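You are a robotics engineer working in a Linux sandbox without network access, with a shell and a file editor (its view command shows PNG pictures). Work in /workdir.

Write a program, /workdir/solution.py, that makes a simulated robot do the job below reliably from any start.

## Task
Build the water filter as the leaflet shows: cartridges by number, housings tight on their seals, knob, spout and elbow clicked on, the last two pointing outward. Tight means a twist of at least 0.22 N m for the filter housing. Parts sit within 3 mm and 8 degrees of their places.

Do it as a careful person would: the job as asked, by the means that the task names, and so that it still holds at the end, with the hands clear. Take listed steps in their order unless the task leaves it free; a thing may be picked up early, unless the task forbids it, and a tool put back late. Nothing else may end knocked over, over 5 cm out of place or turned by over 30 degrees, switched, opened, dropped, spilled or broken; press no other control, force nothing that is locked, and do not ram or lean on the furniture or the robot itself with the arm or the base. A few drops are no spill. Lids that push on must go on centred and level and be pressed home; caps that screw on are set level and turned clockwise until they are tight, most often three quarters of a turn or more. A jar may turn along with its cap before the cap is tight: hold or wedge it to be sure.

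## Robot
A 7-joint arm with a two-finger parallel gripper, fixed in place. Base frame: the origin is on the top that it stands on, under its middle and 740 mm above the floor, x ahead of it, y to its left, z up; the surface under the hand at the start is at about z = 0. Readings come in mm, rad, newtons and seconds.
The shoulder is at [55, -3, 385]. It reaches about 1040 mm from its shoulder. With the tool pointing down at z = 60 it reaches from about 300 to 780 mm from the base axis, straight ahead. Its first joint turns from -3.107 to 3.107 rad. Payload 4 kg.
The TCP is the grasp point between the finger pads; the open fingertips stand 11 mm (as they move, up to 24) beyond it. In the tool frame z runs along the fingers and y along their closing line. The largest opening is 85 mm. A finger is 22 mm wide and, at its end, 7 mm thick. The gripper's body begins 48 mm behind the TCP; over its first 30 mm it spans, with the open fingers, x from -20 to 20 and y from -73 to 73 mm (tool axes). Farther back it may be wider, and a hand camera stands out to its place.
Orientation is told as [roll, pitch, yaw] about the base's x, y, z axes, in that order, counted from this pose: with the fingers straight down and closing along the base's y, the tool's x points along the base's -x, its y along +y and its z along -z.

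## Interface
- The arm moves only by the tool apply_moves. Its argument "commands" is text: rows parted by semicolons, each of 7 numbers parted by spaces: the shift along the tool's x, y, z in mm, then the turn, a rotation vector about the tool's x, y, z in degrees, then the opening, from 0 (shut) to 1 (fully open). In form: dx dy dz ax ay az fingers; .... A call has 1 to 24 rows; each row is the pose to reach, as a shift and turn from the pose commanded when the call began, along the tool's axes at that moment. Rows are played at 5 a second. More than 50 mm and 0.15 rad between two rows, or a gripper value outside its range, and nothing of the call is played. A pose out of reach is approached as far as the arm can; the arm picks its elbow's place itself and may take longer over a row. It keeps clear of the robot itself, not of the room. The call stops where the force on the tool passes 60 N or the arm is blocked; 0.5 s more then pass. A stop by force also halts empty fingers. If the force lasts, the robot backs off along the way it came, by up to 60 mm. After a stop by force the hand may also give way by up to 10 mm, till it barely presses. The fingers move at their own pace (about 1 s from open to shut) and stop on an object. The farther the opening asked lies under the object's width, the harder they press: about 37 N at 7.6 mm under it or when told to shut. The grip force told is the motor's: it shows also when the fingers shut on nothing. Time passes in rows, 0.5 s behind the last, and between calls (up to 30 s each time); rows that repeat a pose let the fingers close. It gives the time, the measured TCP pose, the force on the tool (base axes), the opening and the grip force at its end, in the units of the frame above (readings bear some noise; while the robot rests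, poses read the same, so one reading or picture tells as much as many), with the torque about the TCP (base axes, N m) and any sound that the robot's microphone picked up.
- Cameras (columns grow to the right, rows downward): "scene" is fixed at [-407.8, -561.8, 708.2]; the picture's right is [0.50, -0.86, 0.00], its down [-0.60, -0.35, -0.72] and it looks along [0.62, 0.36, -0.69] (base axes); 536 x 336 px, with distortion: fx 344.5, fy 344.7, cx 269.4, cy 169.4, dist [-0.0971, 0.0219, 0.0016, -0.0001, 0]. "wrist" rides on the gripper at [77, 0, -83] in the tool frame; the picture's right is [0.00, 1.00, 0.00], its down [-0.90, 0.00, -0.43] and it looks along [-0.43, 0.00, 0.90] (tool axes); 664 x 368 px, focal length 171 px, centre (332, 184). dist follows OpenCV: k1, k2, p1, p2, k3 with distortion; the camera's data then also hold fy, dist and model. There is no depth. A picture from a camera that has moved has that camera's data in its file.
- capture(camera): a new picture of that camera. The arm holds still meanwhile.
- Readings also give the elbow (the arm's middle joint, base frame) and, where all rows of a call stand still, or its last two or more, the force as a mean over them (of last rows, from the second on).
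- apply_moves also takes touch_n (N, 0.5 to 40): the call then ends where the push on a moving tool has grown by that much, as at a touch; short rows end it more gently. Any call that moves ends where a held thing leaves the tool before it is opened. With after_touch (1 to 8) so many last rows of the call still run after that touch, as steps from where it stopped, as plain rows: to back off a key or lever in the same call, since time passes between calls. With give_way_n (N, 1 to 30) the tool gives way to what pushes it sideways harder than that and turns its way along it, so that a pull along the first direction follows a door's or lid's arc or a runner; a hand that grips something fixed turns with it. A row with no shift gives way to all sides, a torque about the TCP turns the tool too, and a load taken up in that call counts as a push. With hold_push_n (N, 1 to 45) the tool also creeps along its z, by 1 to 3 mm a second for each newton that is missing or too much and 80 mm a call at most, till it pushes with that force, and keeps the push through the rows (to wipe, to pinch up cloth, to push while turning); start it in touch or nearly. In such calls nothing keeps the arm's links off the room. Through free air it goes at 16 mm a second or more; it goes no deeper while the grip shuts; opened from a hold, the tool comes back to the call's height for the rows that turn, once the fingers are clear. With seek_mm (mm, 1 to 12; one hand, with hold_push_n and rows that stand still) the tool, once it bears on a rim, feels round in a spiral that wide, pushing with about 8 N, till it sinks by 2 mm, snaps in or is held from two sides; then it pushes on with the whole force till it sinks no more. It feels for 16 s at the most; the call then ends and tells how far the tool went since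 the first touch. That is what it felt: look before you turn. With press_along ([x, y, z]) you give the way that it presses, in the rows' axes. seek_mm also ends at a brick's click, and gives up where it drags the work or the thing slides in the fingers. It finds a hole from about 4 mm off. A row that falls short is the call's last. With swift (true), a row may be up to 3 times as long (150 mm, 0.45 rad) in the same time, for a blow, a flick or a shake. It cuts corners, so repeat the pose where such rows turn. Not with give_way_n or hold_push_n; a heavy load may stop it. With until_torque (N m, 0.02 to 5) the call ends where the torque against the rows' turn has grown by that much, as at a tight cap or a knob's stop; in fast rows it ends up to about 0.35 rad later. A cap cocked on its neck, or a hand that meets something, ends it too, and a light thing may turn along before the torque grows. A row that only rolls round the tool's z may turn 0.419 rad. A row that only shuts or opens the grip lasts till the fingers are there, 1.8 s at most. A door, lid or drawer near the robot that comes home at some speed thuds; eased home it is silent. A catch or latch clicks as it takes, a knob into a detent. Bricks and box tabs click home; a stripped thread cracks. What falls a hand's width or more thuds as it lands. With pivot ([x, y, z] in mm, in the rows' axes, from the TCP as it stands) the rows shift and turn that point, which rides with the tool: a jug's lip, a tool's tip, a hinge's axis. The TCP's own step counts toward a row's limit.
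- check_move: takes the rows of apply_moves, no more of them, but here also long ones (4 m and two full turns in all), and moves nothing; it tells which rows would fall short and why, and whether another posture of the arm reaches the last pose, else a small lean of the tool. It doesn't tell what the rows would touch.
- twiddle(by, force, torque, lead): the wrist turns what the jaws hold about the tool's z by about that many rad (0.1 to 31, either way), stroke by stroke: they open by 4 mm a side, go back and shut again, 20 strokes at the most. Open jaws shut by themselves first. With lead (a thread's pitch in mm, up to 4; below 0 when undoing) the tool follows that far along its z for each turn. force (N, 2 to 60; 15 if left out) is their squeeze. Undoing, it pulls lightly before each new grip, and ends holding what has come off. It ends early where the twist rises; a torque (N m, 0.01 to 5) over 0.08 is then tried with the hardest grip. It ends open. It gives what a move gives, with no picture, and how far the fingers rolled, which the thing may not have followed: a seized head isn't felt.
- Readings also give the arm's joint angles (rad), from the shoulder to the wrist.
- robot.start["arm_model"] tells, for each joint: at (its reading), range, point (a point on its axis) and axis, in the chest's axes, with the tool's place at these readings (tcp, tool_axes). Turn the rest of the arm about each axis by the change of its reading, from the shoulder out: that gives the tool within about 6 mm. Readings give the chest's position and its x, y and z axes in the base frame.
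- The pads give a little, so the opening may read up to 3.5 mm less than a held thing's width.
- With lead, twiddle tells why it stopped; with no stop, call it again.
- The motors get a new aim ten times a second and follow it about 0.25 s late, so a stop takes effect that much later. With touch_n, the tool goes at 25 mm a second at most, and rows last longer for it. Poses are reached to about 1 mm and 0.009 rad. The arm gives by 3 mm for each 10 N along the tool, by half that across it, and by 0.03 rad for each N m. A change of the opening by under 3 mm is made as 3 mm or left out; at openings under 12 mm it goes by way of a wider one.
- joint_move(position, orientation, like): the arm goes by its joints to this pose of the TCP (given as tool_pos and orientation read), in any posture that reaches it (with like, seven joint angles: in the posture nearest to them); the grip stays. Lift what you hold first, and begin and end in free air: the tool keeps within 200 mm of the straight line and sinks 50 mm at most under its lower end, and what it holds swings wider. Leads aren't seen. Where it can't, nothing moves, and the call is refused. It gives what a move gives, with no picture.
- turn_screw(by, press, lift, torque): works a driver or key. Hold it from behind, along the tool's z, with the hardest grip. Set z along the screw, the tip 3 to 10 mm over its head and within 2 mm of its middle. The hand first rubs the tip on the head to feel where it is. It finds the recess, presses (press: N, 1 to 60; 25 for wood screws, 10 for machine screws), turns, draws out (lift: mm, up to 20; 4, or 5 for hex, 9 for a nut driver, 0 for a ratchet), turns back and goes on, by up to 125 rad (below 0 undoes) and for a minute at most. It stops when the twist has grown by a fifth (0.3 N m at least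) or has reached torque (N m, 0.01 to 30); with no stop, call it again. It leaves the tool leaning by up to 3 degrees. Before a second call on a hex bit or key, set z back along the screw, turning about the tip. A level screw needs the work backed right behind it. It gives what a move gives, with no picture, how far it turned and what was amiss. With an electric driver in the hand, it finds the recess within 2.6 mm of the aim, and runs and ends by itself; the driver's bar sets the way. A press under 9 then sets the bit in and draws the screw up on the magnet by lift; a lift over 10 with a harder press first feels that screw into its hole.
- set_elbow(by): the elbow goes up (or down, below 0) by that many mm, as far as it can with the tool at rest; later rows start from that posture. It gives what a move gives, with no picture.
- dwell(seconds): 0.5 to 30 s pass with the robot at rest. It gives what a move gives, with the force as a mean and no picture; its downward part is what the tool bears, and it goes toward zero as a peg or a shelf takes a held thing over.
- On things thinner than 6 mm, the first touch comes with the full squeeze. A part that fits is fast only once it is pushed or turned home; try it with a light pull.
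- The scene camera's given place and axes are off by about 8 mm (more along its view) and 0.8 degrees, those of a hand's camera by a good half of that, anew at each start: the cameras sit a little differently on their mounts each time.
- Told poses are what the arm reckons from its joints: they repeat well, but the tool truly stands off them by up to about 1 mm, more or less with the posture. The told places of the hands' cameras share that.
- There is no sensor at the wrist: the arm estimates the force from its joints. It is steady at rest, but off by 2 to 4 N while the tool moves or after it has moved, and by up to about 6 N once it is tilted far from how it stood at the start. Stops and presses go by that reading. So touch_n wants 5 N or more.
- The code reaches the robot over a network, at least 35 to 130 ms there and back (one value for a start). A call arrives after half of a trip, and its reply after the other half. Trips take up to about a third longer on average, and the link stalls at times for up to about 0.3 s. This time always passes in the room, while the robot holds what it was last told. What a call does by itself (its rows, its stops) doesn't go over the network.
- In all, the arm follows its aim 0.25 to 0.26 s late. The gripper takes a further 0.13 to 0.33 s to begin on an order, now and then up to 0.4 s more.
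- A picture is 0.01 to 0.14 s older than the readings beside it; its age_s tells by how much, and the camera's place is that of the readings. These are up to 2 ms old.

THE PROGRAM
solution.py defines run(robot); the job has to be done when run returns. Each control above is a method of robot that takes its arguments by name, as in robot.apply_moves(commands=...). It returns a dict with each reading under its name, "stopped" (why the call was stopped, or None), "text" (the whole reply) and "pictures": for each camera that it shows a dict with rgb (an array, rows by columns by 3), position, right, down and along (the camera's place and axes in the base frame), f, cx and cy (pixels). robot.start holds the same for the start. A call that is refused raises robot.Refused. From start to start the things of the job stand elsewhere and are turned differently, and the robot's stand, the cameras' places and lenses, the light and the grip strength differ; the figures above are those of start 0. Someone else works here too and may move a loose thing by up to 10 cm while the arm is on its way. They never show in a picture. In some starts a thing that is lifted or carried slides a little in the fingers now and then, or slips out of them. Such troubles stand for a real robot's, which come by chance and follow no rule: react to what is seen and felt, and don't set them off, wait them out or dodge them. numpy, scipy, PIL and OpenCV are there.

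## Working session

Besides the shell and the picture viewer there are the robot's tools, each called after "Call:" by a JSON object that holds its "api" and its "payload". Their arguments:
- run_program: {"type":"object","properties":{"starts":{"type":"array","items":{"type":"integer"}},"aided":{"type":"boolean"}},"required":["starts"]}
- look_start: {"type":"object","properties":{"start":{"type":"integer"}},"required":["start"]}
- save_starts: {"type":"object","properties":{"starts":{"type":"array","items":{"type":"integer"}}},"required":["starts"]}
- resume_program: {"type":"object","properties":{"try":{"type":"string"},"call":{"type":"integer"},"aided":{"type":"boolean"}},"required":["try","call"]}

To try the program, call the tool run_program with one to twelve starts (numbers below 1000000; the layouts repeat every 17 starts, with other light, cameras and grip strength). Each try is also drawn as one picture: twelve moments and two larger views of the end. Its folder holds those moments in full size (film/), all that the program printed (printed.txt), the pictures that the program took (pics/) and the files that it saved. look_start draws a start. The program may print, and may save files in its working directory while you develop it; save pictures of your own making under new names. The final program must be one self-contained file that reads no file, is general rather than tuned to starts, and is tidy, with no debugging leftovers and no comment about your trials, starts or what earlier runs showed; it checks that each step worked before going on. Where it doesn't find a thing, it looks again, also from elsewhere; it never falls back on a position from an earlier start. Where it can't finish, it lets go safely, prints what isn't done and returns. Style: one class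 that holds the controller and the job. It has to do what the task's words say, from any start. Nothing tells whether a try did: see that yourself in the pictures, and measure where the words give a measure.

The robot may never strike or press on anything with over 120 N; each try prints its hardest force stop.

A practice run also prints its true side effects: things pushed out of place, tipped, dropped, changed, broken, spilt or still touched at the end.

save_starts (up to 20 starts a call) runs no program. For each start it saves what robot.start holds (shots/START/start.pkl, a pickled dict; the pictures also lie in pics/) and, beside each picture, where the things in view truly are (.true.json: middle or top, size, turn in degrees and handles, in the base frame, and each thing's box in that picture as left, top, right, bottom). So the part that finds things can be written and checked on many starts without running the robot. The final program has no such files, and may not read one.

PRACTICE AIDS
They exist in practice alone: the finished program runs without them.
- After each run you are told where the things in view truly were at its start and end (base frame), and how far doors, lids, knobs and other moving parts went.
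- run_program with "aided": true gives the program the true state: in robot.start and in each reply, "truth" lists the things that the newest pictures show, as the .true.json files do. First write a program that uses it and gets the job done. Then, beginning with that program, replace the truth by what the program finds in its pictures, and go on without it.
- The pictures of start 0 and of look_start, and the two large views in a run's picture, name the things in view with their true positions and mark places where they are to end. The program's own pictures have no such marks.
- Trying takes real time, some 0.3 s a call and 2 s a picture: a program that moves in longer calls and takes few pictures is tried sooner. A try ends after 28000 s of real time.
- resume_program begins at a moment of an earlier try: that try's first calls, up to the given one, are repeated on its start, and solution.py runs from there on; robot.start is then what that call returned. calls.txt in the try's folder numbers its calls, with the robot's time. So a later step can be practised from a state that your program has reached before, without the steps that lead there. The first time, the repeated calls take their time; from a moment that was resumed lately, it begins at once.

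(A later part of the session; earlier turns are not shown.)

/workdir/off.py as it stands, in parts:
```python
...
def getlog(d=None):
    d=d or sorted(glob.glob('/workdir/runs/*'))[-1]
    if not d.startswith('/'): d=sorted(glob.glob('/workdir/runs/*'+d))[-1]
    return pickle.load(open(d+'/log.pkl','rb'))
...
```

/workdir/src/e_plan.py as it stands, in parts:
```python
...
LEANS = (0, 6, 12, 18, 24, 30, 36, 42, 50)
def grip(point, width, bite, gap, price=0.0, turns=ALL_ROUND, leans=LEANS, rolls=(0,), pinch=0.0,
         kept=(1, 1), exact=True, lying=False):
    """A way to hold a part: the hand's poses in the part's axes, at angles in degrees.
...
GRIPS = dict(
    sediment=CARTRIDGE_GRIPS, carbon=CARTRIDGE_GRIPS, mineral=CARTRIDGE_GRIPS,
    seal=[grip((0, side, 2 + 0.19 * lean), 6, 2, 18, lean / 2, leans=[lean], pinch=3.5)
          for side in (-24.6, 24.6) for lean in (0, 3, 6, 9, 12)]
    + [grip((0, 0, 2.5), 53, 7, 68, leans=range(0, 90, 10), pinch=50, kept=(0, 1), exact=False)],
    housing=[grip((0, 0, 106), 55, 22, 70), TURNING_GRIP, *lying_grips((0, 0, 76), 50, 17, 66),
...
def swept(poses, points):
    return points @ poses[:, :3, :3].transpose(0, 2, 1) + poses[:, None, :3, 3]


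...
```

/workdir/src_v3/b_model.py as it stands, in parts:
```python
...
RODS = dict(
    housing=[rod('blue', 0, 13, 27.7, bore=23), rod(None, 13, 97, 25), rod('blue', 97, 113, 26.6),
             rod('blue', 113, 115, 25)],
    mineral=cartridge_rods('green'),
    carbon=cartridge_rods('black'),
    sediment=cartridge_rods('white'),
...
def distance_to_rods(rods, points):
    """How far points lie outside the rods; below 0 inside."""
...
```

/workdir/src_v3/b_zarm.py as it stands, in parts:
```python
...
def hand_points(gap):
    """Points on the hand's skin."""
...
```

```bash
cd /workdir && ls; ls -d runs/042* tries/042* 2>/dev/null; cat calls.py; cat rec.sh; ./rec.sh 042_start233 | tail -40
```

```text
c1.py
calls.py
data
dev
ed.py
final.sh
fitbase.py
jt.py
last.sh
lay.py
lay.txt
lib.py
lint.py
m2.py
mk.sh
mkstate.py
mont.py
off.py
out.sh
p1.npy
pics
rec.sh
rep.sh
runs
shots
solution.py
src
src_v1
src_v2
src_v3
start0
t1.py
t10.py
t11.py
t12.py
t13.py
t2.py
t20.py
t21.py
t22.py
t23.py
t24.py
t25.py
t3.py
t30.py
t31.py
t32.py
t33.py
t34.py
t35.py
t36.py
t37.py
t38.py
t39.py
t4.py
t40.py
t41.py
t42.py
t43.py
t44.py
t45.py
t46.py
t47.py
t5.py
t6.py
t7.py
t8.py
t9.py
v
vt.py
runs/042_start229
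runs/042_start230
runs/042_start231
runs/042_start232
runs/042_start233
runs/042_start234
runs/042_start235
runs/042_start236
import sys
exec(open('/workdir/off.py').read())
def calls(d,a,b,w=90):
    S,L=getlog(d)
    for i in range(a,b+1):
        n,k,r=L[i-1]
        if isinstance(r,str): print(i,n,r[:w]); continue
        if 'tool_pos' not in r: print(i,n); continue
        print(i,n[:5],{a:b for a,b in k.items() if a!='commands'} or '',k.get('commands','').count(';')+1,np.round(r['tool_pos'],1),'F',np.round(r['force'],0),'gap %.1f/%.0f'%(r['finger_gap'],r['finger_force']),str(r['stopped'] or '')[:w],r.get('heard') or '')
if __name__=='__main__': calls(sys.argv[1],int(sys.argv[2]),int(sys.argv[3]),int((sys.argv+[90])[4]))
grep -E "DROP|Trouble|TROUBLE|doubt|end |plan.* 0$|TEXT|Error|DONE|${2:-zzzz}" runs/$1/o.txt | grep -v "dev drop" | cut -c1-${3:-125}
Trouble: the fingers missed the elbow
327 TROUBLE 0 [274.1 737.9 31.4] [256 673 18] tilt 0;
363 doubt spout 1.2 0.82 [371.7 -37.1 65.9] 0 true [-1.6 1.5 -0.9] tilt 0 yaw -1
365 TEXT unwound [1.57 0.49 2.16 2.49 -0.48 1 -1.34] [0 0.37 0.04 1.39 -0.01 1.39 0.01]
370 doubt elbow inf 0.3 [-141.9 32 72] 1.57 true [-0.8 172.4 -45.5] tilt 0 yaw 156
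374 doubt elbow 1.52 0.9 [-310.6 52.7 18] 0 true [-0 -0.2 0] tilt 0 yaw -0
424 DONE sed 1 car 1 min 1 hou 2 hou 1 hou 1 kno 1 elb 2/y0 spo 1/y0
```

```bash
cd /workdir && python calls.py 042_start233 316 329; grep -nE "^3(1|2)[0-9] " runs/042_start233/o.txt | cut -c1-200; ls runs/042_start233/pics | sed -n 1,400p | grep -E "^3(1|2)" ; ls runs/ | grep 216
```

```text
316 apply {'touch_n': 6} 16 [221.9 209.3  93.1] F [-1.  0.  2.] gap 0.0/31 stopped in row 13: the force on the tool changed by as much as was asked; the commanded po 
317 apply {'hold_push_n': 25, 'press_along': [-2.46308992755424e-16, -2.0681931751863085e-16, 1.0]} 14 [221.5 209.4  92. ] F [-1. -1. 26.] gap 0.0/31  snap
318 apply  4 [221.4 209.3 114.6] F [-2.  0.  0.] gap 0.0/33  
319 apply  24 [306.6 472.3 217.7] F [-1. -0.  1.] gap 32.0/0  
320 apply  18 [269.  732.7 127.3] F [-1.  0.  3.] gap 32.0/0  
321 capture
322 apply  5 [269.3 732.8  75.3] F [-1. -1.  3.] gap 32.0/0  
323 capture
324 apply  3 [268.8 732.5  65.3] F [-1.  0.  2.] gap 32.0/0  
325 apply {'touch_n': 8} 9 [274.1 737.9  31.4] F [-1. -0.  3.] gap 32.0/0  
326 apply  2 [274.1 737.9  31.4] F [-1. -0.  3.] gap 0.0/33  
327 capture
328 apply  2 [274.1 737.9  31.4] F [-1. -0.  3.] gap 8.0/0  
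329 apply  5 [273.7 737.9  76.4] F [-1.  0.  1.] gap 8.0/0  
110:311 probe [0 0] 43.5
111:316 top 0.4
112:317 HEARD snap
113:317 press 0.5 [-1.2 -0.9 26.3] 92
114:318 plan elbow 12.2 [25 0 26] [1.32 709.3 32.4 1.16 0 -0.21] 1
115:321 locate elbow 0.82 true [0.5 0 0] tilt 0 yaw 2 
116:323 locate elbow 0.82 true [0.3 0.1 0] tilt 0 yaw 2 
118:327 MOVED inlet elbow [287 729 18] [256 673 18] tilt 0
119:327 TROUBLE 0 [274.1 737.9 31.4] [256 673 18] tilt 0;
316_wrist.json
316_wrist.png
319_wrist.json
319_wrist.png
035_start216
```

```bash
cd /workdir && grep -nE "elbow" runs/035_start216/o.txt | cut -c1-200; echo; grep -h MOVED runs/03[45]*/o.txt runs/042*/o.txt | cut -c1-120; for d in runs/0*; do n=${d##*start}; n=${n%%_*}; if [ $((n % 17)) -eq 12 ]; then echo $d; grep -E "plan elbow|Trouble" $d/o.txt 2>/dev/null| cut -c1-120; fi; done
```

```text
13: 54 sure elbow 1.44 REAL
110:304 plan elbow 8.23 [25 0 26] [1.32 709.1 32.4 1.15 0 -0.21] 1
111:307 locate elbow 0.9 true [0.1 0.6 0] tilt 0 yaw 1 
112:309 MOVED inlet elbow [287 729 18] [322 689 18] tilt 0
113:309 locate elbow 0.5 true [-52.3 9.4 0] tilt 0 yaw -4 
114:Trouble: the fingers missed the elbow
123:356 reading elbow 0.28 0.3 [-4.5 12.8 1.5 3.6 -0.4 144]
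124:356 doubt elbow inf 0.28 [-142 -8.18 60] 0 true [107.8 199.8 -42] tilt 0 yaw -103
126:360 reading elbow 0.74 0.76 [0.7 -0.5 1.2 0.2 0 1]
127:360 doubt elbow 1.52 0.74 [-320.4 115.6 18] 0 true [-0.6 -0.3 0] tilt 0 yaw -1
128:360 plan elbow 6.27 [25 0 26] [1.25 713.5 32.5 1.16 0 -0.1] 1
129:362 locate elbow 0.9 true [0 0.3 0] tilt 0 yaw 1 
130:364 locate elbow 0.9 true [0.1 0.5 0] tilt 0 yaw 1 
132:370 load elbow true [0.5 0.6 0.8] tilt 0 yaw 0

292 MOVED water filter base [417 30 34] [411 29 34] tilt 0
334 MOVED inlet elbow [681 409 18] [545 312 18] tilt 0
413 MOVED inlet elbow [399 -18 18] [407 -8 18] tilt 0
108 MOVED housing seal [299 -377 19] [308 -370 19] tilt 0
108 MOVED seal rest [388 -386 8] [397 -380 8] tilt 0
402 MOVED inlet elbow [513 -240 98] [610 -230 18] tilt 0
477 MOVED gooseneck spout [-28 -163 65] [107 -336 56] tilt 30
483 MOVED gooseneck spout [107 -336 56] [92 -390 12] tilt 93
529 MOVED gooseneck spout [107 -336 56] [538 -128 65] tilt 0
331 MOVED inlet elbow [232 134 18] [354 160 18] tilt 0
338 MOVED inlet elbow [88 565 18] [140 543 18] tilt 0
353 MOVED inlet elbow [147 37 18] [140 42 19] tilt 14
494 MOVED inlet elbow [147 37 18] [357 106 18] tilt 0
 63 MOVED housing seal [607 40 19] [608 46 19] tilt 0
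 63 MOVED housing seal [483 -90 19] [484 -84 19] tilt 0
 63 MOVED seal rest [545 -25 8] [546 -19 8] tilt 0
332 MOVED inlet elbow [487 313 18] [529 318 12] tilt 91
385 MOVED inlet elbow [487 313 18] [502 282 18] tilt 0
302 MOVED inlet elbow [518 270 18] [511 240 20] tilt 90
309 MOVED inlet elbow [287 729 18] [322 689 18] tilt 0
315 MOVED inlet elbow [145 117 18] [329 224 18] tilt 0
380 MOVED inlet elbow [147 37 18] [393 37 18] tilt 0
 60 MOVED housing seal [175 -414 19] [111 -448 19] tilt 0
 60 MOVED housing seal [111 -448 19] [44 -506 19] tilt 0
 60 MOVED housing seal [44 -506 19] [-25 -567 19] tilt 0
 60 MOVED mineral cartridge [391 -144 50] [149 -417 51] tilt 3
 60 MOVED seal rest [237 -350 8] [42 -508 8] tilt 0
327 MOVED inlet elbow [287 729 18] [256 673 18] tilt 0
329 MOVED inlet elbow [145 117 18] [327 225 18] tilt 0
146 MOVED sediment cartridge [579 -236 50] [519 -195 18] tilt 90
207 MOVED sediment cartridge [579 -236 50] [571 -205 18] tilt 90
220 MOVED sediment cartridge [571 -205 18] [569 -202 50] tilt 0
313 MOVED inlet elbow [681 409 18] [545 314 18] tilt 0
runs/013_start12
runs/022_start12
299 plan elbow 4.11 [25 0 26] [1.32 709.8 41.2 1.15 0 -0.21] 1
Trouble: the elbow does not sit as it should
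Trouble: no elbow was found
Trouble: no elbow was found
Trouble: no elbow was found
runs/023_start12
runs/026_start12
runs/035_start216
304 plan elbow 8.23 [25 0 26] [1.32 709.1 32.4 1.15 0 -0.21] 1
Trouble: the fingers missed the elbow
360 plan elbow 6.27 [25 0 26] [1.25 713.5 32.5 1.16 0 -0.1] 1
runs/042_start233
318 plan elbow 12.2 [25 0 26] [1.32 709.3 32.4 1.16 0 -0.21] 1
Trouble: the fingers missed the elbow
374 plan elbow 5.92 [0 0 20] [1.37 706.1 27.9 1.44 0.21 0] 1
```

```bash
cd /workdir && head -60 runs/042_start232/o.txt | cut -c1-170; python calls.py 042_start232 54 64; tail -5 runs/042_start232/printed.txt | cut -c1-300; ls runs/042_start232
```

```text
 27 [-1.64 -0.33 1.41] [-0.38 -0.25 0.42] 0.99 0.1
 53 base 1 [0.01 0.06]
 53 leaflet 0.8
 53 sure housing 1.53 REAL
 53 sure housing 1.5 REAL
 53 sure housing 1.48 REAL
 53 sure mineral 1.63 REAL
 53 sure carbon 1.47 REAL
 53 sure sediment 1.23 REAL
 53 sure seal 1.67 REAL
 53 sure seal 1.67 REAL
 53 sure seal 1.65 REAL
 53 sure elbow 1.39 REAL
 53 sure spout 1.33 REAL
 58 close 
 58 reading knob 0.81 0.77 [0.7 1.5 1.3 2.8 -5.2 140.7]
 58 doubt knob 1.09 0.81 [-300.9 13.4 13] 0 true [-0.3 -0.2 0] tilt 0
 58 plan seal 1.81 [0 -24.6 2] [-1.35 415.6 40.7 -0.59 0 0] 1
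 60 MOVED housing seal [175 -414 19] [111 -448 19] tilt 0
 60 MOVED housing seal [111 -448 19] [44 -506 19] tilt 0
 60 MOVED housing seal [44 -506 19] [-25 -567 19] tilt 0
 60 MOVED mineral cartridge [391 -144 50] [149 -417 51] tilt 3
 60 MOVED seal rest [237 -350 8] [42 -508 8] tilt 0
 60 locate seal 0 true [54.6 -48 0.5] tilt 0 
Trouble: the seal is not where it was
 61 TROUBLE 0 [152.4 -405.1 110.8] [111 -448 19] tilt 0; [44 -506 19] tilt 0; [-25 -567 19] tilt 0;
 89 base 1 [-0.01 -0.21]
 89 leaflet 0.83
 89 sure housing 1.51 REAL
 89 sure housing 1.35 REAL
 89 sure housing 1.33 REAL
 89 sure mineral 1.64 REAL
 89 sure carbon 1.57 REAL
 89 sure sediment 1.25 REAL
 89 sure knob 1.68 REAL
 89 sure elbow 1.52 REAL
 89 sure spout 1.29 REAL
 95 close 
 95 reading seal 0 0 [0 0 0 0 0 0]
 95 doubt seal inf 0 [-85 8.26 44.5] 0 true [-88.5 -257.1 -25.5] tilt 0
 99 close 
 99 reading seal 0.84 0.98 [0.5 -0.4 2.2 2 -1 -0]
 99 doubt seal 1.65 0.84 [234 154.7 18.5] 0 true [-0.9 0 0.5] tilt 0
103 close 
103 reading seal 0.87 0.94 [1.1 -0.2 1.4 0.9 1.7 0]
103 doubt seal 1.51 0.87 [146.1 151.7 18.5] 0 true [-0.2 0.1 0.5] tilt 0
109 close 
109 reading seal 0.88 0.98 [0.2 -0.3 1.8 0.2 -0.2 140.8]
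109 doubt seal 1.33 0.88 [325.9 158.3 18.5] 0 true [-0.9 -0.1 0.5] tilt 0
109 plan seal 1.9 [0 24.6 2] [-1.55 506.4 40.7 -0.03 0 0] 1
111 locate seal 0.92 true [0.7 -0.6 0.5] tilt 0 
113 locate seal 0.83 true [0.4 -0.5 0.5] tilt 0 
120 base 1 [0.23 0.11]
120 load seal true [1.2 -0 -0.5] tilt 0
130 close 
130 reading seal 0.92 0.89 [-0.9 0.3 1.6 0.2 0.6 -0]
130 seated 0 true [0.7 -0.1 0.5] tilt 0
130 plan seal 2.68 [0 24.6 2] [-1.68 570 40.7 0.1 0 0] 1
133 locate seal 0.96 true [1.2 0.2 0.5] tilt 0 
135 locate seal 0.91 true [0.9 0.1 0.5] tilt 0 
54 apply  20 [366.3 -71.9 106.2] F [-0. -1.  1.] gap 85.2/0  
55 capture
56 apply  24 [368.8 -43.7 122.8] F [ 1. -1.  1.] gap 85.2/0  
57 apply  2 [368.8 -43.2 106.3] F [-0. -0.  2.] gap 85.2/0  
58 capture
59 apply  14 [ 152.4 -405.1  110.8] F [ 0. -0.  0.] gap 34.1/33  
60 capture
61 capture
62 apply  2 [ 152.6 -405.5  110.9] F [ 0. -0.  0.] gap 42.7/0  
63 apply  5 [ 153.6 -405.5  155.9] F [ 1. -1.  0.] gap 42.7/0  
64 apply  7 [ 153.5 -404.9  340.7] F [-0. -1. -0.] gap 42.7/0  
calls.txt
film
film.png
log.pkl
o.txt
pics
printed.txt
solution.py
```

```bash
cd /workdir && cat dev/wrap.py
```

```text
# ---- dev wrapper
import sys, pickle, traceback, time
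TRUTH=[[]]; LOG=[]
def FMT(x):
    if isinstance(x,str): return x
    x=np.asarray(x,float)
    return '%.3g'%round(float(x),2) if x.ndim==0 else '['+' '.join('%.4g'%round(v,2 if abs(v)<10 else 1) for v in x.ravel())+']'
def DBG(*a): print('%3d'%len(LOG),*[FMT(x) for x in a])
def SIX(T): return np.r_[T[:3,3],Rotation.from_matrix(T[:3,:3]).as_rotvec(degrees=True)].round(1)
NAME={'filter housing':'housing','mineral cartridge':'mineral','sediment cartridge':'sediment','carbon cartridge':'carbon','housing seal':'seal','flow knob':'knob','inlet elbow':'elbow','gooseneck spout':'spout'}
def ERR(part,frame=None):
    T=[t for t in TRUTH[0] if NAME.get(t['name'])==part.kind]
    if not T: return ''
    c=carried(part.pose,(dict(elbow=8.5,spout=19.5).get(part.kind,0),0,HEIGHTS[part.kind]/2)); t=min(T,key=lambda t:length(t['centre']-c)); d=t['centre']-c
    if frame is not None: d=d@frame[:3,:3]
    return 'true '+FMT(d.round(1))+' tilt %s'%t.get('tilt')+(' yaw %.0f'%np.degrees(wrap(np.radians(t['yaw'])+PI*(part.kind=='elbow')-yaw_of(part.pose))) if part.kind in POINTING else '')
CASES=[]
def CASE(tag,job,part):
    CASES.append(dict(tag=tag,i=len(LOG),kind=part.kind,pose=part.pose,mount=job.mount,gain=job.gain,gap=job.reply['finger_gap'],hand=job.hand,base=job.world.base)); return ''
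def WHERE(kind): return ' '.join('%s tilt %s;'%(FMT(t['centre']),t['tilt']) for t in TRUTH[0] if NAME.get(t['name'])==kind)
def FINAL():
    b=[t for t in TRUTH[0] if 'base' in t['name']][0]; B=standing(*b['centre'][:2],0,np.radians(b['yaw'])); out=[]
    for k,seat in STEPS[3:]:
        c=carried(B@seat,(dict(elbow=8.5,spout=19.5).get(k,0),0,HEIGHTS[k]/2)); T=[t for t in TRUTH[0] if NAME.get(t['name'])==k]
        if not T: out.append(k[:3]+' ?'); continue
        t=min(T,key=lambda t:length(t['centre']-c)); out.append('%s %.0f'%(k[:3],length(t['centre']-c))+('/t%d'%t['tilt'] if t['tilt'] else '')+('/y%.0f'%np.degrees(wrap(np.radians(t['yaw']-b['yaw']))) if k in POINTING else ''))
    return ' '.join(out)
KNOWN={}; NEXTRA=[0]
def EXTRA(merit):
    NEXTRA[0]+=merit>0.6; return False
def ISIT(part):
    c=middle_of(part); d=[length(c[:2]-p[:2]) for n,v in KNOWN.items() if NAME.get(n)==part.kind for p in v]
    return 'REAL' if d and min(d)<26 else 'FALSE'
def WATCH():
    for t in TRUTH[0]:
        k=KNOWN.setdefault(t['name'],[]); c=np.array(t['centre'],float)
        if all(length(c-p)>6 for p in k):
            if len(k)>=(3 if 'housing' in t['name'] else 1) and t['foot_top_z'][0]<20 and len(LOG)>52 and t['name']!='leaflet':
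                DBG('MOVED',t['name'],min(k,key=lambda p:length(c-p)),c,'tilt',t.get('tilt') or 0)
            k.append(c)
class Proxy:
    def __init__(s,r): s.r=r; s.start=r.start; s.Refused=r.Refused
    def __getattr__(s,n):
        def f(**k):
            try: r=getattr(s.r,n)(**k)
            except s.Refused as e: LOG.append((n,k,str(e))); DBG('REFUSED',n,str(e)); raise
            LOG.append((n,k,{**r,'pictures':{c:{**p,'rgb':cv2.imencode('.png',p['rgb'])[1]} for c,p in (r.get('pictures') or {}).items()}}))
            if n=='capture': TRUTH[0]=r.get('truth') or []; WATCH()
            if r.get('heard'): DBG('HEARD',str(r['heard']))
            if 'out of reach' in r['text'] or r.get('stopped') and 'as much as was asked' not in r['stopped'] and n not in('twiddle','set_elbow'): n=='set_elbow' or DBG('TEXT',n,str(r['stopped'] or [l for l in r['text'].split('\n') if 'out of reach' in l])[:110])
            return r
        return f
_run=run
def run(robot):
    if 'replay' not in type(robot).__dict__: sys.stdout=open('o.txt','w',buffering=1)
    t0=time.process_time()
    try: _run(Proxy(robot))
    except Exception: print(traceback.format_exc()[-700:])
    print('END calls',len(LOG),'cpu %.0f'%(time.process_time()-t0),'time',[l[2]['time_s'] for l in LOG if 'time_s' in l[2]][-1])
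    if 'replay' not in type(robot).__dict__: pickle.dump(({k:v for k,v in robot.start.items() if k!='pictures'}|dict(cases=CASES),LOG),open('log.pkl','wb'))
ATTEMPTS=6
```

View /workdir/runs/042_start232/film.png

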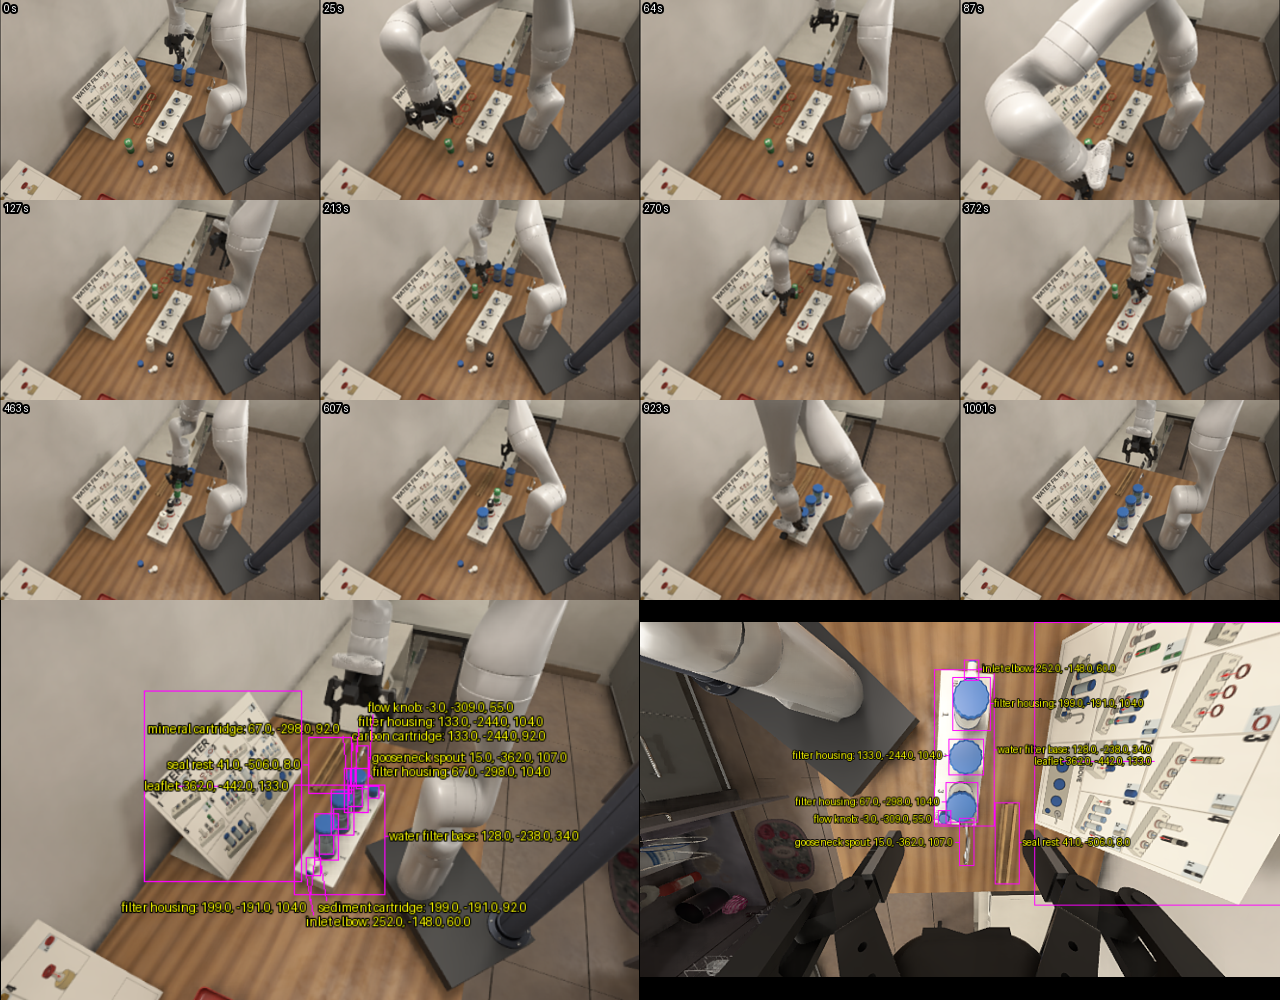

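```bash
cd /workdir && cat off.py; cat > t50.py <<'EOF'
exec(open('/workdir/off.py').read())
import glob,os
for d in sorted(glob.glob('runs/0[234]*')):
    if not os.path.exists(d+'/log.pkl'): continue
    try: S,L=getlog(d[5:])
    except Exception as e: print(d,e); continue
    held=False
    for i,(n,k,r) in enumerate(L,1):
        if isinstance(r,str) or 'finger_gap' not in r or n!='apply_moves': continue
        rows=np.array([[float(x) for x in row.split()] for row in k['commands'].split(';')])
        h=r['finger_force']>8 and r['finger_gap']>2
        if h and not held and abs(rows[:,:3]).max()>3: print(d,i,np.round(r['tool_pos']),r['finger_gap'],r['finger_force'],rows[-1,6]*85)
        held=h
EOF
python t50.py
```

```text
import glob,pickle,sys,time
VERB=[1]
def DBG(*a):
    if VERB[0]: print('   ',*[np.round(x,2) if not isinstance(x,str) else x for x in a])
for f in sorted(glob.glob('/workdir/src/*.py')): exec(compile(open(f).read(),f,'exec'))
np.set_printoptions(precision=2,suppress=True,linewidth=220)
STARTS=[0,18]+list(range(2,17))
def load(s):
    V,T=pickle.load(open(f'/workdir/data/s{s}.pkl','rb'))
    views=[make_view(c,85) for _,c in V]; g=colour_gain([v.image for v in views[:11]])
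    for v,(t,_) in zip(views,V): coloured(v,g); v.tag=t
    return views,T
def tiles(ims,n):
    ims=list(ims)
    while len(ims)%n: ims.append(ims[0]*0)
    return np.vstack([np.hstack(ims[i:i+n]) for i in range(0,len(ims),n)])
def loadc(s):
    V,T=load(s); m,q=pickle.load(open('/workdir/data/cal.pkl','rb'))[s]
    for v in V: mounted(v,m)
    return V,T,q
COL=dict(wood=(20,60,110),white=(255,255,255),blue=(255,80,0),green=(0,255,0),red=(0,0,255),black=(160,0,160))
def comp(M): return np.clip(sum(m[...,None]*np.array(c) for m,c in zip(M,COL.values())),0,255).astype(np.uint8)
NAME={'filter housing':'housing','mineral cartridge':'mineral','sediment cartridge':'sediment','carbon cartridge':'carbon','housing seal':'seal','flow knob':'knob','inlet elbow':'elbow','gooseneck spout':'spout'}
def tpose(t):
    k=NAME[t['name']]; p=standing(*t['centre'][:2],t['foot_top_z'][0],np.radians(t['yaw']))
    return k,(p@standing(8.5,0,0,PI) if k=='elbow' else p@standing(-19.5,0) if k=='spout' else p)
def tparts(T): return [tpose(t) for t in T if t['name'] in NAME]
def crop(v,k,pose,size=300,draw=True):
    P=np.vstack([carried(pose,e+circle(r.radius,0,24)[:,:2]@r.sides) for r in RODS[k] for e in (r.start,r.end)]); uv=project(v,P)
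    c=(uv.max(0)+uv.min(0))/2; s=size/((uv.max(0)-uv.min(0)).max()*1.15+8)
    M=np.array([[s,0,size/2-s*c[0]],[0,s,size/2-s*c[1]]]); im=cv2.warpAffine(np.ascontiguousarray(v.image[:,:,::-1]),M,(size,size),flags=cv2.INTER_CUBIC)
    if draw:
        for p in (uv-c)*s+size/2: cv2.circle(im,(int(round(p[0])),int(round(p[1]))),1,(0,255,255),-1)
    return im
def getlog(d=None):
    d=d or sorted(glob.glob('/workdir/runs/*'))[-1]
    if not d.startswith('/'): d=sorted(glob.glob('/workdir/runs/*'+d))[-1]
    return pickle.load(open(d+'/log.pkl','rb'))
def meas(r):
    T=pose_of(r['tool_pos']); T[:3,:3]=Rotation.from_euler('xyz',r['orientation']).as_matrix()*[-1,1,-1]; return T
def SIX(T): return np.r_[T[:3,3],Rotation.from_matrix(T[:3,:3]).as_rotvec(degrees=True)]
def pic(L,i):
    p=dict(L[i-1][2]['pictures']['wrist']); p['rgb']=cv2.imdecode(p['rgb'],1); return p
def show(specs,box=(232,100,432,300),z=2,n=3,g=1):
    ims=[]
    for L,i in specs:
        im=cv2.resize(pic(L,i)['rgb'][box[1]:box[3],box[0]:box[2],::-1],None,fx=z,fy=z,interpolation=cv2.INTER_CUBIC); im=(255*(im/255.)**g).astype(np.uint8); cv2.putText(im,str(i),(3,14),0,.5,(0,255,255)); ims.append(im)
    cv2.imwrite('/workdir/v/a.png',tiles(ims,n))
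runs/020_start10 110 [330.  27.  82.] 42.2 9.8 48.535
runs/020_start2 109 [ 274. -268.   69.] 45.6 19.0 48.535
runs/020_start4 119 [352. -38.  73.] 46.1 13.8 48.535
runs/020_start7 72 [295. 344.  69.] 46.1 24.7 48.535
runs/022_start15 135 [475. -68.  75.] 6.5 8.1 3.8249999999999997
runs/026_start3 193 [600. -29.  72.] 6.3 8.2 3.4850000000000003
runs/032_start5 178 [  70. -322.   69.] 46.1 13.2 48.025
runs/032_start6 84 [ 395. -196.   75.] 6.3 8.2 3.4850000000000003
runs/034_start206 346 [ 528. -242.  118.] 16.6 39.6 0.0
runs/042_start232 59 [ 152. -405.  111.] 34.1 32.6 18.02
```

```bash
cd /workdir && grep -l -E "108 MOVED seal rest|63 MOVED seal rest|146 MOVED sediment|332 MOVED inlet|302 MOVED inlet|292 MOVED water" runs/03[45]*/o.txt runs/042*/o.txt | while read f; do echo == $f; grep -B4 -A1 -E "108 MOVED seal rest|63 MOVED seal rest|146 MOVED sediment|332 MOVED inlet|302 MOVED inlet|292 MOVED water" $f | cut -c1-150; done
```

```text
== runs/034_start202/o.txt
278 load housing true [0.9 -0 0.2] tilt 0
281 probe [0 0] 52.9
287 twiddle 12.4 e to the torque asked for [0.15 0.46 0.35 2.33 -0.39 0.41 -0.38]
289 unwound [0.14 0.35 0.32 2.29 -0.21 0.53 -0.14]
292 MOVED water filter base [417 30 34] [411 29 34] tilt 0
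294 base 0.99 [4.62 -2.5]
== runs/034_start206/o.txt
 97 plan seal 0 [0 24.6 2] [-0.71 576.5 40.7 -0.05 0 0] 1
 99 locate seal 0.96 true [1.2 -0.9 0.5] tilt 0 
101 locate seal 0.91 true [1.1 -0.6 0.5] tilt 0 
108 MOVED housing seal [299 -377 19] [308 -370 19] tilt 0
108 MOVED seal rest [388 -386 8] [397 -380 8] tilt 0
108 base 1 [-0.11 0.38]
== runs/035_start213/o.txt
 54 locate seal 0.92 true [0.3 0.4 0.5] tilt 0 
 56 locate seal 0.9 true [0.4 0.4 0.5] tilt 0 
 63 MOVED housing seal [607 40 19] [608 46 19] tilt 0
 63 MOVED housing seal [483 -90 19] [484 -84 19] tilt 0
 63 MOVED seal rest [545 -25 8] [546 -19 8] tilt 0
 63 base 0.99 [0.23 -0.12]
--
324 locate elbow 0.88 true [0.2 -1 0] tilt 0 yaw -1 
326 locate elbow 0.82 true [0.2 -0.7 0] tilt 0 yaw -1 
331 TEXT apply_moves stopped in row 7: the held thing left the tool; the commanded pose is now the measured one
Trouble: the elbow slipped out of the fingers
332 MOVED inlet elbow [487 313 18] [529 318 12] tilt 91
332 TROUBLE 0 [495.3 225.1 133.4] [529 318 12] tilt 91;
== runs/035_start214/o.txt
295 locate elbow 0.88 true [1 -0.1 0] tilt 0 yaw -0 
297 locate elbow 0.81 true [1 0 0] tilt 0 yaw -1 
301 TEXT apply_moves stopped in row 5: the held thing left the tool; the commanded pose is now the measured one
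Trouble: the elbow slipped out of the fingers
302 MOVED inlet elbow [518 270 18] [511 240 20] tilt 90
302 TROUBLE 0 [529.5 280.5 68] [511 240 20] tilt 90;
== runs/042_start235/o.txt
140 locate sediment 0.71 true [0 0.4 0] tilt 0 
145 HEARD thud
145 TEXT apply_moves stopped in row 8: the held thing left the tool; the commanded pose is now the measured one
Trouble: the sediment slipped out of the fingers
146 MOVED sediment cartridge [579 -236 50] [519 -195 18] tilt 90
146 TROUBLE 0 [483 -276 200.3] [519 -195 18] tilt 90;
```

```bash
cd /workdir && python calls.py 034_start206 101 108 40; python calls.py 035_start213 56 63 40; python calls.py 042_start235 140 146 40;  python calls.py 035_start213 326 331 40;  python calls.py 035_start214 297 301 40; grep -h "slipped" runs/0[234]*_start*/o.txt | sort | uniq -c; grep -B3 -A3 Trouble runs/042_start229/o.txt | cut -c1-150
```

```text
101 capture
102 apply  2 [ 500.4 -373.3   75.6] F [ 1. -0.  1.] gap 17.9/0  
103 apply {'touch_n': 8} 8 [ 500.  -373.1   48.6] F [0. 1. 1.] gap 17.9/0  
104 apply {'touch_n': 7} 8 [ 499.9 -372.7   40. ] F [-2.  1.  7.] gap 18.2/0  
105 apply  2 [ 500.7 -373.7   40.2] F [-2.  0.  6.] gap 6.4/13  
106 apply  5 [ 499.7 -373.1   71.8] F [ 0. -1. -1.] gap 6.4/12  
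107 apply  13 [ 371.9 -238.   110.9] F [1. 0. 0.] gap 6.4/13  
108 capture
56 capture
57 apply  2 [542.9  -1.3  76.1] F [-1.  4.  1.] gap 18.5/0  
58 apply {'touch_n': 8} 8 [543.5  -0.8  49. ] F [1. 2. 3.] gap 18.5/0  
59 apply {'touch_n': 7} 8 [543.1  -0.3  39.8] F [-2.  2.  8.] gap 18.5/0  
60 apply  2 [544.4  -0.5  40.2] F [1. 2. 7.] gap 6.5/11  
61 apply  5 [542.6  -0.7  71.7] F [ 1.  2. -1.] gap 6.5/11  
62 apply  13 [436.  152.4 111.5] F [0. 2. 2.] gap 6.5/11  
63 capture
140 capture
141 apply  3 [ 578.9 -236.   121.9] F [ 1. -0.  0.] gap 52.4/0  
142 apply {'touch_n': 8} 9 [ 578.8 -236.4   86.6] F [ 3. -1.  1.] gap 52.4/0  
143 apply  2 [ 578.7 -236.3   86.7] F [ 3. -1.  1.] gap 34.8/29  
144 apply  5 [ 578.7 -236.3  122.3] F [ 1. -2. -1.] gap 34.8/29  
145 apply  12 [ 483.  -276.   200.3] F [ 3. -2. -2.] gap 0.0/21 stopped in row 8: the held thing left th thud
146 capture
326 capture
327 apply  3 [491.7 328.7  67.3] F [1. 2. 4.] gap 31.9/0  
328 apply {'touch_n': 8} 9 [491.8 328.6  32.5] F [-1.  2.  2.] gap 31.9/0  
329 apply  2 [491.8 328.7  32.6] F [-1.  2.  4.] gap 16.8/38  
330 apply  5 [492.2 329.   68.4] F [1. 1. 1.] gap 16.8/39  
331 apply  10 [495.3 225.1 133.4] F [0. 3. 1.] gap 0.0/32 stopped in row 7: the held thing left th 
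297 capture
298 apply  3 [529.1 280.   67.9] F [0. 1. 0.] gap 31.9/0  
299 apply {'touch_n': 8} 9 [529.7 279.8  33. ] F [ 1. -0.  1.] gap 31.9/0  
300 apply  2 [529.7 279.8  33. ] F [1. 0. 1.] gap 16.8/33  
301 apply  5 [529.5 280.5  68. ] F [ 0. -1. -2.] gap 0.0/26 stopped in row 5: the held thing left th 
      2 Trouble: the carbon slipped out of the fingers
      3 Trouble: the elbow slipped out of the fingers
      2 Trouble: the housing slipped out of the fingers
      2 Trouble: the seal slipped out of the fingers
      1 Trouble: the sediment slipped out of the fingers
      2 Trouble: the spout slipped out of the fingers
319 plan elbow 46.5 [25 0 26] [0.12 310.8 36.9 1.99 -0.52 0.63] 0
323 locate elbow 0.85 true [-0.6 -1.5 0] tilt 0 yaw -5 
325 locate elbow 0.8 true [-0.3 -0.8 0] tilt 0 yaw -1 
Trouble: the hand met something in its way
328 TROUBLE 0 [156.9 49.3 48.8] [143 37 19] tilt 10;
356 base 1 [-0.1 -0.17]
356 leaflet 0.81
```

```bash
cd /workdir && grep -E "plan elbow|Trouble" runs/042_start229/o.txt runs/035_start212/o.txt| cut -c1-150; python calls.py 042_start229 325 328 60; cat t10.py; cat > t51.py <<'EOF'
exec(open('/workdir/off.py').read())
for kind,gs in GRIPS.items():
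    if kind in('carbon','mineral'): continue
    for g in gs:
        P=hand_points(g.gap); P=P[P[:,2]>-70]; P=np.vstack([P-(0,0,d) for d in (0,4,12,20)])
        d=distance_to_rods(RODS[kind],swept(g.takes,P)).min(1)
        print(kind,g.point,g.width,g.gap,len(d),'min %.1f'%d.min(),'n<1.5:',(d<1.5).sum(),'n<0',(d<0).sum())
EOF
python t51.py
```

```text
runs/042_start229/o.txt:319 plan elbow 46.5 [25 0 26] [0.12 310.8 36.9 1.99 -0.52 0.63] 0
runs/042_start229/o.txt:Trouble: the hand met something in its way
runs/042_start229/o.txt:365 plan elbow 39.7 [8.5 0 26] [0.45 286.9 36.8 0.02 0.63 0] 0
runs/042_start229/o.txt:378 plan elbow 14.8 [25 0 26] [0.21 389.1 32.4 1.88 0 0.21] 1
runs/035_start212/o.txt:343 plan elbow 37.8 [8.5 0 25] [0.26 303.5 43.7 0.24 0.66 0.19] 0
runs/035_start212/o.txt:Trouble: the fingers missed the elbow
runs/035_start212/o.txt:391 plan elbow 367 [0 0 24] [-0.37 276.5 38.9 2.32 -0.67 0.34] 0
runs/035_start212/o.txt:Trouble: the hand cannot get at the elbow
runs/035_start212/o.txt:431 plan elbow 45.6 [25 0 26] [0.16 309 36.9 2.19 -0.63 0.52] 0
runs/035_start212/o.txt:Trouble: the hand met something in its way
runs/035_start212/o.txt:478 plan elbow 46 [25 0 26] [0.29 315.2 36.9 -1.1 0.52 -0.63] 0
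runs/035_start212/o.txt:491 plan elbow 10.4 [25 0 26] [0.26 371.1 32.4 0.79 0 0.21] 1
runs/035_start212/o.txt:Trouble: the elbow is not where it was
325 capture
326 apply  3 [174.7  48.2  61. ] F [ 0. -0.  1.] gap 32.0/0  
327 apply {'touch_n': 8} 9 [156.9  49.3  48.8] F [0. 1. 3.] gap 32.0/1 stopped in row 7: the force on the tool changed by as much a 
328 capture
exec(open('off.py').read())
W=pickle.load(open('data/worlds.pkl','rb'))
for s,w in [(int(a),W[int(a)]) for a in sys.argv[1:]] or W.items():
    if s==14:
        V,T=load(s); w.parts.append(Record(kind='spout',pose=[p for k,p in tparts(T) if k=='spout'][0],seat=None))
    w.field=cv2.convexHull(np.float32([p.pose[:2,3] for p in w.parts]))
    t0=time.time(); out=[]; w.tried=[]; w.rest=find_rest(w)
    for kind,seat in STEPS:
      for it in range(3):
        pl=min([plan_carry(w,p,raised(w.base@seat,dict(seal=19,housing=6).get(kind,0))) for p in w.parts if p.kind==kind and p.seat is None],key=lambda p:p.cost); p=pl.part
        if pl.cost>4.5 or kind in POINTING: out.append('%s %.0f/%.0f,%.0f@%d%s'%(kind[:4],pl.cost,*np.degrees(to_polar(p.pose@pl.take)[4:]),pl.grip.point[2],'' if pl.spot is None else '>%d'%length(pl.spot[:3,3]-p.pose[:3,3])))
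        if pl.spot is None: break
        p.pose=pl.spot
      p.pose=w.base@seat; p.seat=seat
    print(s,' '.join(out),'t',round(time.time()-t0,1))
sediment (0, 0, 82) 34 52 612 min 9.0 n<1.5: 0 n<0 0
sediment (0, 0, 68) 34 48 72 min 7.0 n<1.5: 0 n<0 0
sediment (0, 0, 68) 34 48 72 min 7.0 n<1.5: 0 n<0 0
sediment (0, 0, 68) 34 48 72 min 7.0 n<1.5: 0 n<0 0
sediment (0, 0, 68) 34 48 72 min 7.0 n<1.5: 0 n<0 0
sediment (0, 0, 68) 34 48 72 min 7.0 n<1.5: 0 n<0 0
sediment (0, 0, 68) 34 48 72 min 7.0 n<1.5: 0 n<0 0
sediment (0, 0, 68) 34 48 72 min 7.0 n<1.5: 0 n<0 0
sediment (0, 0, 32) 34 48 72 min 7.0 n<1.5: 0 n<0 0
sediment (0, 0, 32) 34 48 72 min 7.0 n<1.5: 0 n<0 0
sediment (0, 0, 32) 34 48 72 min 7.0 n<1.5: 0 n<0 0
sediment (0, 0, 32) 34 48 72 min 7.0 n<1.5: 0 n<0 0
seal (0, -24.6, 2.0) 6 18 36 min -0.8 n<1.5: 36 n<0 36
seal (0, -24.6, 2.5700000000000003) 6 18 72 min -1.3 n<1.5: 72 n<0 72
seal (0, -24.6, 3.14) 6 18 72 min -2.5 n<1.5: 72 n<0 72
seal (0, -24.6, 3.71) 6 18 72 min -2.5 n<1.5: 72 n<0 72
seal (0, -24.6, 4.28) 6 18 72 min -1.7 n<1.5: 72 n<0 72
seal (0, 24.6, 2.0) 6 18 36 min -0.8 n<1.5: 36 n<0 36
seal (0, 24.6, 2.5700000000000003) 6 18 72 min -1.3 n<1.5: 72 n<0 72
seal (0, 24.6, 3.14) 6 18 72 min -2.5 n<1.5: 72 n<0 72
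seal (0, 24.6, 3.71) 6 18 72 min -2.5 n<1.5: 72 n<0 72
seal (0, 24.6, 4.28) 6 18 72 min -1.7 n<1.5: 72 n<0 72
seal (0, 0, 2.5) 53 68 612 min 6.8 n<1.5: 0 n<0 0
housing (0, 0, 106) 55 70 612 min 8.4 n<1.5: 0 n<0 0
housing (0, 0, 106) 55 70 612 min 8.4 n<1.5: 0 n<0 0
housing (0, 0, 76) 50 66 72 min 6.5 n<1.5: 0 n<0 0
housing (0, 0, 76) 50 66 72 min 6.8 n<1.5: 0 n<0 0
housing (0, 0, 76) 50 66 72 min 7.5 n<1.5: 0 n<0 0
housing (0, 0, 76) 50 66 72 min 8.0 n<1.5: 0 n<0 0
housing (0, 0, 76) 50 66 72 min 8.0 n<1.5: 0 n<0 0
housing (0, 0, 76) 50 66 72 min 8.0 n<1.5: 0 n<0 0
housing (0, 0, 76) 50 66 72 min 8.0 n<1.5: 0 n<0 0
housing (0, 0, 38) 50 66 72 min 8.0 n<1.5: 0 n<0 0
housing (0, 0, 38) 50 66 72 min 8.0 n<1.5: 0 n<0 0
housing (0, 0, 38) 50 66 72 min 8.0 n<1.5: 0 n<0 0
housing (0, 0, 38) 50 66 72 min 7.9 n<1.5: 0 n<0 0
knob (0, 0, 16) 28 42 612 min 7.0 n<1.5: 0 n<0 0
knob (0, 0, 18) 28 42 612 min 7.0 n<1.5: 0 n<0 0
knob (0, 0, 15) 28 42 72 min 7.0 n<1.5: 0 n<0 0
knob (0, 0, 15) 28 42 72 min 7.0 n<1.5: 0 n<0 0
knob (0, 0, 15) 28 42 72 min 7.0 n<1.5: 0 n<0 0
knob (0, 0, 15) 28 42 72 min 7.0 n<1.5: 0 n<0 0
knob (0, 0, 15) 28 42 72 min 7.0 n<1.5: 0 n<0 0
knob (0, 0, 15) 28 42 72 min 7.0 n<1.5: 0 n<0 0
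knob (0, 0, 15) 28 42 72 min 7.0 n<1.5: 0 n<0 0
knob (0, 0, 13) 26 42 72 min 8.0 n<1.5: 0 n<0 0
elbow (0, 0, 20) 26 40 102 min 5.6 n<1.5: 0 n<0 0
elbow (0, 0, 24) 26 40 102 min 5.8 n<1.5: 0 n<0 0
elbow (25, 0, 26) 16 32 442 min -10.6 n<1.5: 232 n<0 176
elbow (25, 0, 26) 16 32 442 min -5.9 n<1.5: 164 n<0 104
elbow (8.5, 0, 26) 43 55 34 min 6.0 n<1.5: 0 n<0 0
elbow (8.5, 0, 25) 43 55 8 min 5.0 n<1.5: 0 n<0 0
elbow (8.5, 0, 25) 43 55 8 min 5.1 n<1.5: 0 n<0 0
elbow (8.5, 0, 25) 43 55 8 min 5.4 n<1.5: 0 n<0 0
elbow (8.5, 0, 25) 43 55 8 min 5.2 n<1.5: 0 n<0 0
elbow (8.5, 0, 25) 43 55 8 min 5.3 n<1.5: 0 n<0 0
elbow (8.5, 0, 25) 43 55 8 min 5.2 n<1.5: 0 n<0 0
elbow (8.5, 0, 25) 43 55 8 min 4.5 n<1.5: 0 n<0 0
elbow (0, 0, 18) 36 52 72 min 8.0 n<1.5: 0 n<0 0
spout (3, 0, 106) 8 30 182 min 0.7 n<1.5: 4 n<0 0
spout (7, 0, 117) 8 26 182 min 2.6 n<1.5: 0 n<0 0
spout (14, 0, 124) 8 22 234 min 2.1 n<1.5: 0 n<0 0
spout (0, 0, 16) 32 46 4 min 6.5 n<1.5: 0 n<0 0
spout (0, 0, 16) 32 46 4 min 6.5 n<1.5: 0 n<0 0
spout (0, 0, 16) 32 46 4 min 6.5 n<1.5: 0 n<0 0
spout (0, 0, 16) 32 46 4 min 6.5 n<1.5: 0 n<0 0
spout (0, 0, 16) 32 46 4 min 6.5 n<1.5: 0 n<0 0
spout (0, 0, 16) 32 46 4 min 6.5 n<1.5: 0 n<0 0
spout (0, 0, 16) 32 46 4 min 6.5 n<1.5: 0 n<0 0
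```

```bash
cd /workdir && cat > t51.py <<'EOF'
exec(open('/workdir/off.py').read())
for pt,bite,gap in ((25,18,32),(25,9,32),(27,9,32),(27,9,40)):
    g=grip((pt,0,26),16,bite,gap,4.0,(0,),LEANS[:7],LEANS)
    P=hand_points(g.gap); P=P[P[:,2]>-70]; P=np.vstack([P-(0,0,d) for d in (0,2,4,6,12,20)])
    d=distance_to_rods(RODS['elbow'],swept(g.takes,P)).min(1).reshape(17,13)
    print(pt,bite,gap); print(d[8:].round().astype(int))
EOF
python t51.py
```

```text
25 18 32
[[  4   5   5   6   7   8   8   7   6   5   5   4   4]
 [  2   3   4   5   6   7   7   6   5   4   3   2   2]
 [  1   2   3   4   5   6   6   4   3   2   1   0   0]
 [  0   1   2   4   5   6   4   2   1   0  -1  -2  -2]
 [ -1   0   2   3   4   5   3   1  -1  -2  -3  -4  -5]
 [ -1   0   1   2   4   4   2   0  -2  -4  -5  -6  -7]
 [ -2  -1   0   2   3   4   1  -1  -3  -5  -7  -8  -9]
 [ -2  -1   0   2   3   3   1  -1  -4  -6  -8  -9 -11]
 [ -2  -1   0   1   3   3   1  -1  -3  -5  -7  -8 -10]]
25 9 32
[[ 4  5  5  6  7  8  8  8  7  7  7  7  7]
 [ 2  3  4  5  6  7  8  7  6  6  6  5  5]
 [ 1  2  3  4  5  6  7  6  5  5  4  4  4]
 [ 0  1  2  4  5  6  6  5  4  4  3  3  2]
 [-1  1  2  3  4  5  5  4  3  2  2  1  1]
 [-2  0  1  2  4  5  4  3  2  1  0  0 -1]
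 [-2 -1  0  2  3  5  3  2  1  0 -1 -2 -2]
 [-2 -1  0  2  3  4  2  1  0 -2 -3 -3 -4]
 [-3 -1  0  1  3  3  2  0 -2 -3 -4 -5 -6]]
27 9 32
[[ 5  6  6  7  8  8  8  8  8  8  8  8  8]
 [ 3  4  5  6  7  8  8  8  8  7  7  7  7]
 [ 2  3  4  5  7  8  8  7  7  6  6  5  5]
 [ 1  2  3  5  6  7  7  6  6  5  4  4  4]
 [ 0  1  3  4  5  7  7  5  5  4  3  2  2]
 [-1  0  2  4  5  6  6  5  3  2  2  1  1]
 [-1  0  2  3  5  6  5  4  2  1  0  0 -1]
 [-2  0  1  3  4  6  4  3  1  0 -1 -2 -2]
 [-2 -1  1  3  4  5  4  2  0 -1 -2 -3 -4]]
27 9 40
[[ 8  9 10 11 11 12 12 12 12 12 11 11 11]
 [ 6  7  8  9 10 11 12 11 11 11 10 10 10]
 [ 5  6  7  9 10 11 11 10 10  9  9  9  8]
 [ 3  5  6  8  9 10 10  9  9  8  7  7  7]
 [ 2  4  5  7  8 10  9  8  7  7  6  5  5]
 [ 1  3  5  6  8  9  8  7  6  5  4  4  3]
 [ 1  2  4  6  8  9  7  6  4  3  2  2  1]
 [ 0  2  4  6  7  8  6  4  3  2  1  0 -1]
 [-1  1  3  5  7  7  5  3  1  0 -1 -2 -3]]
```

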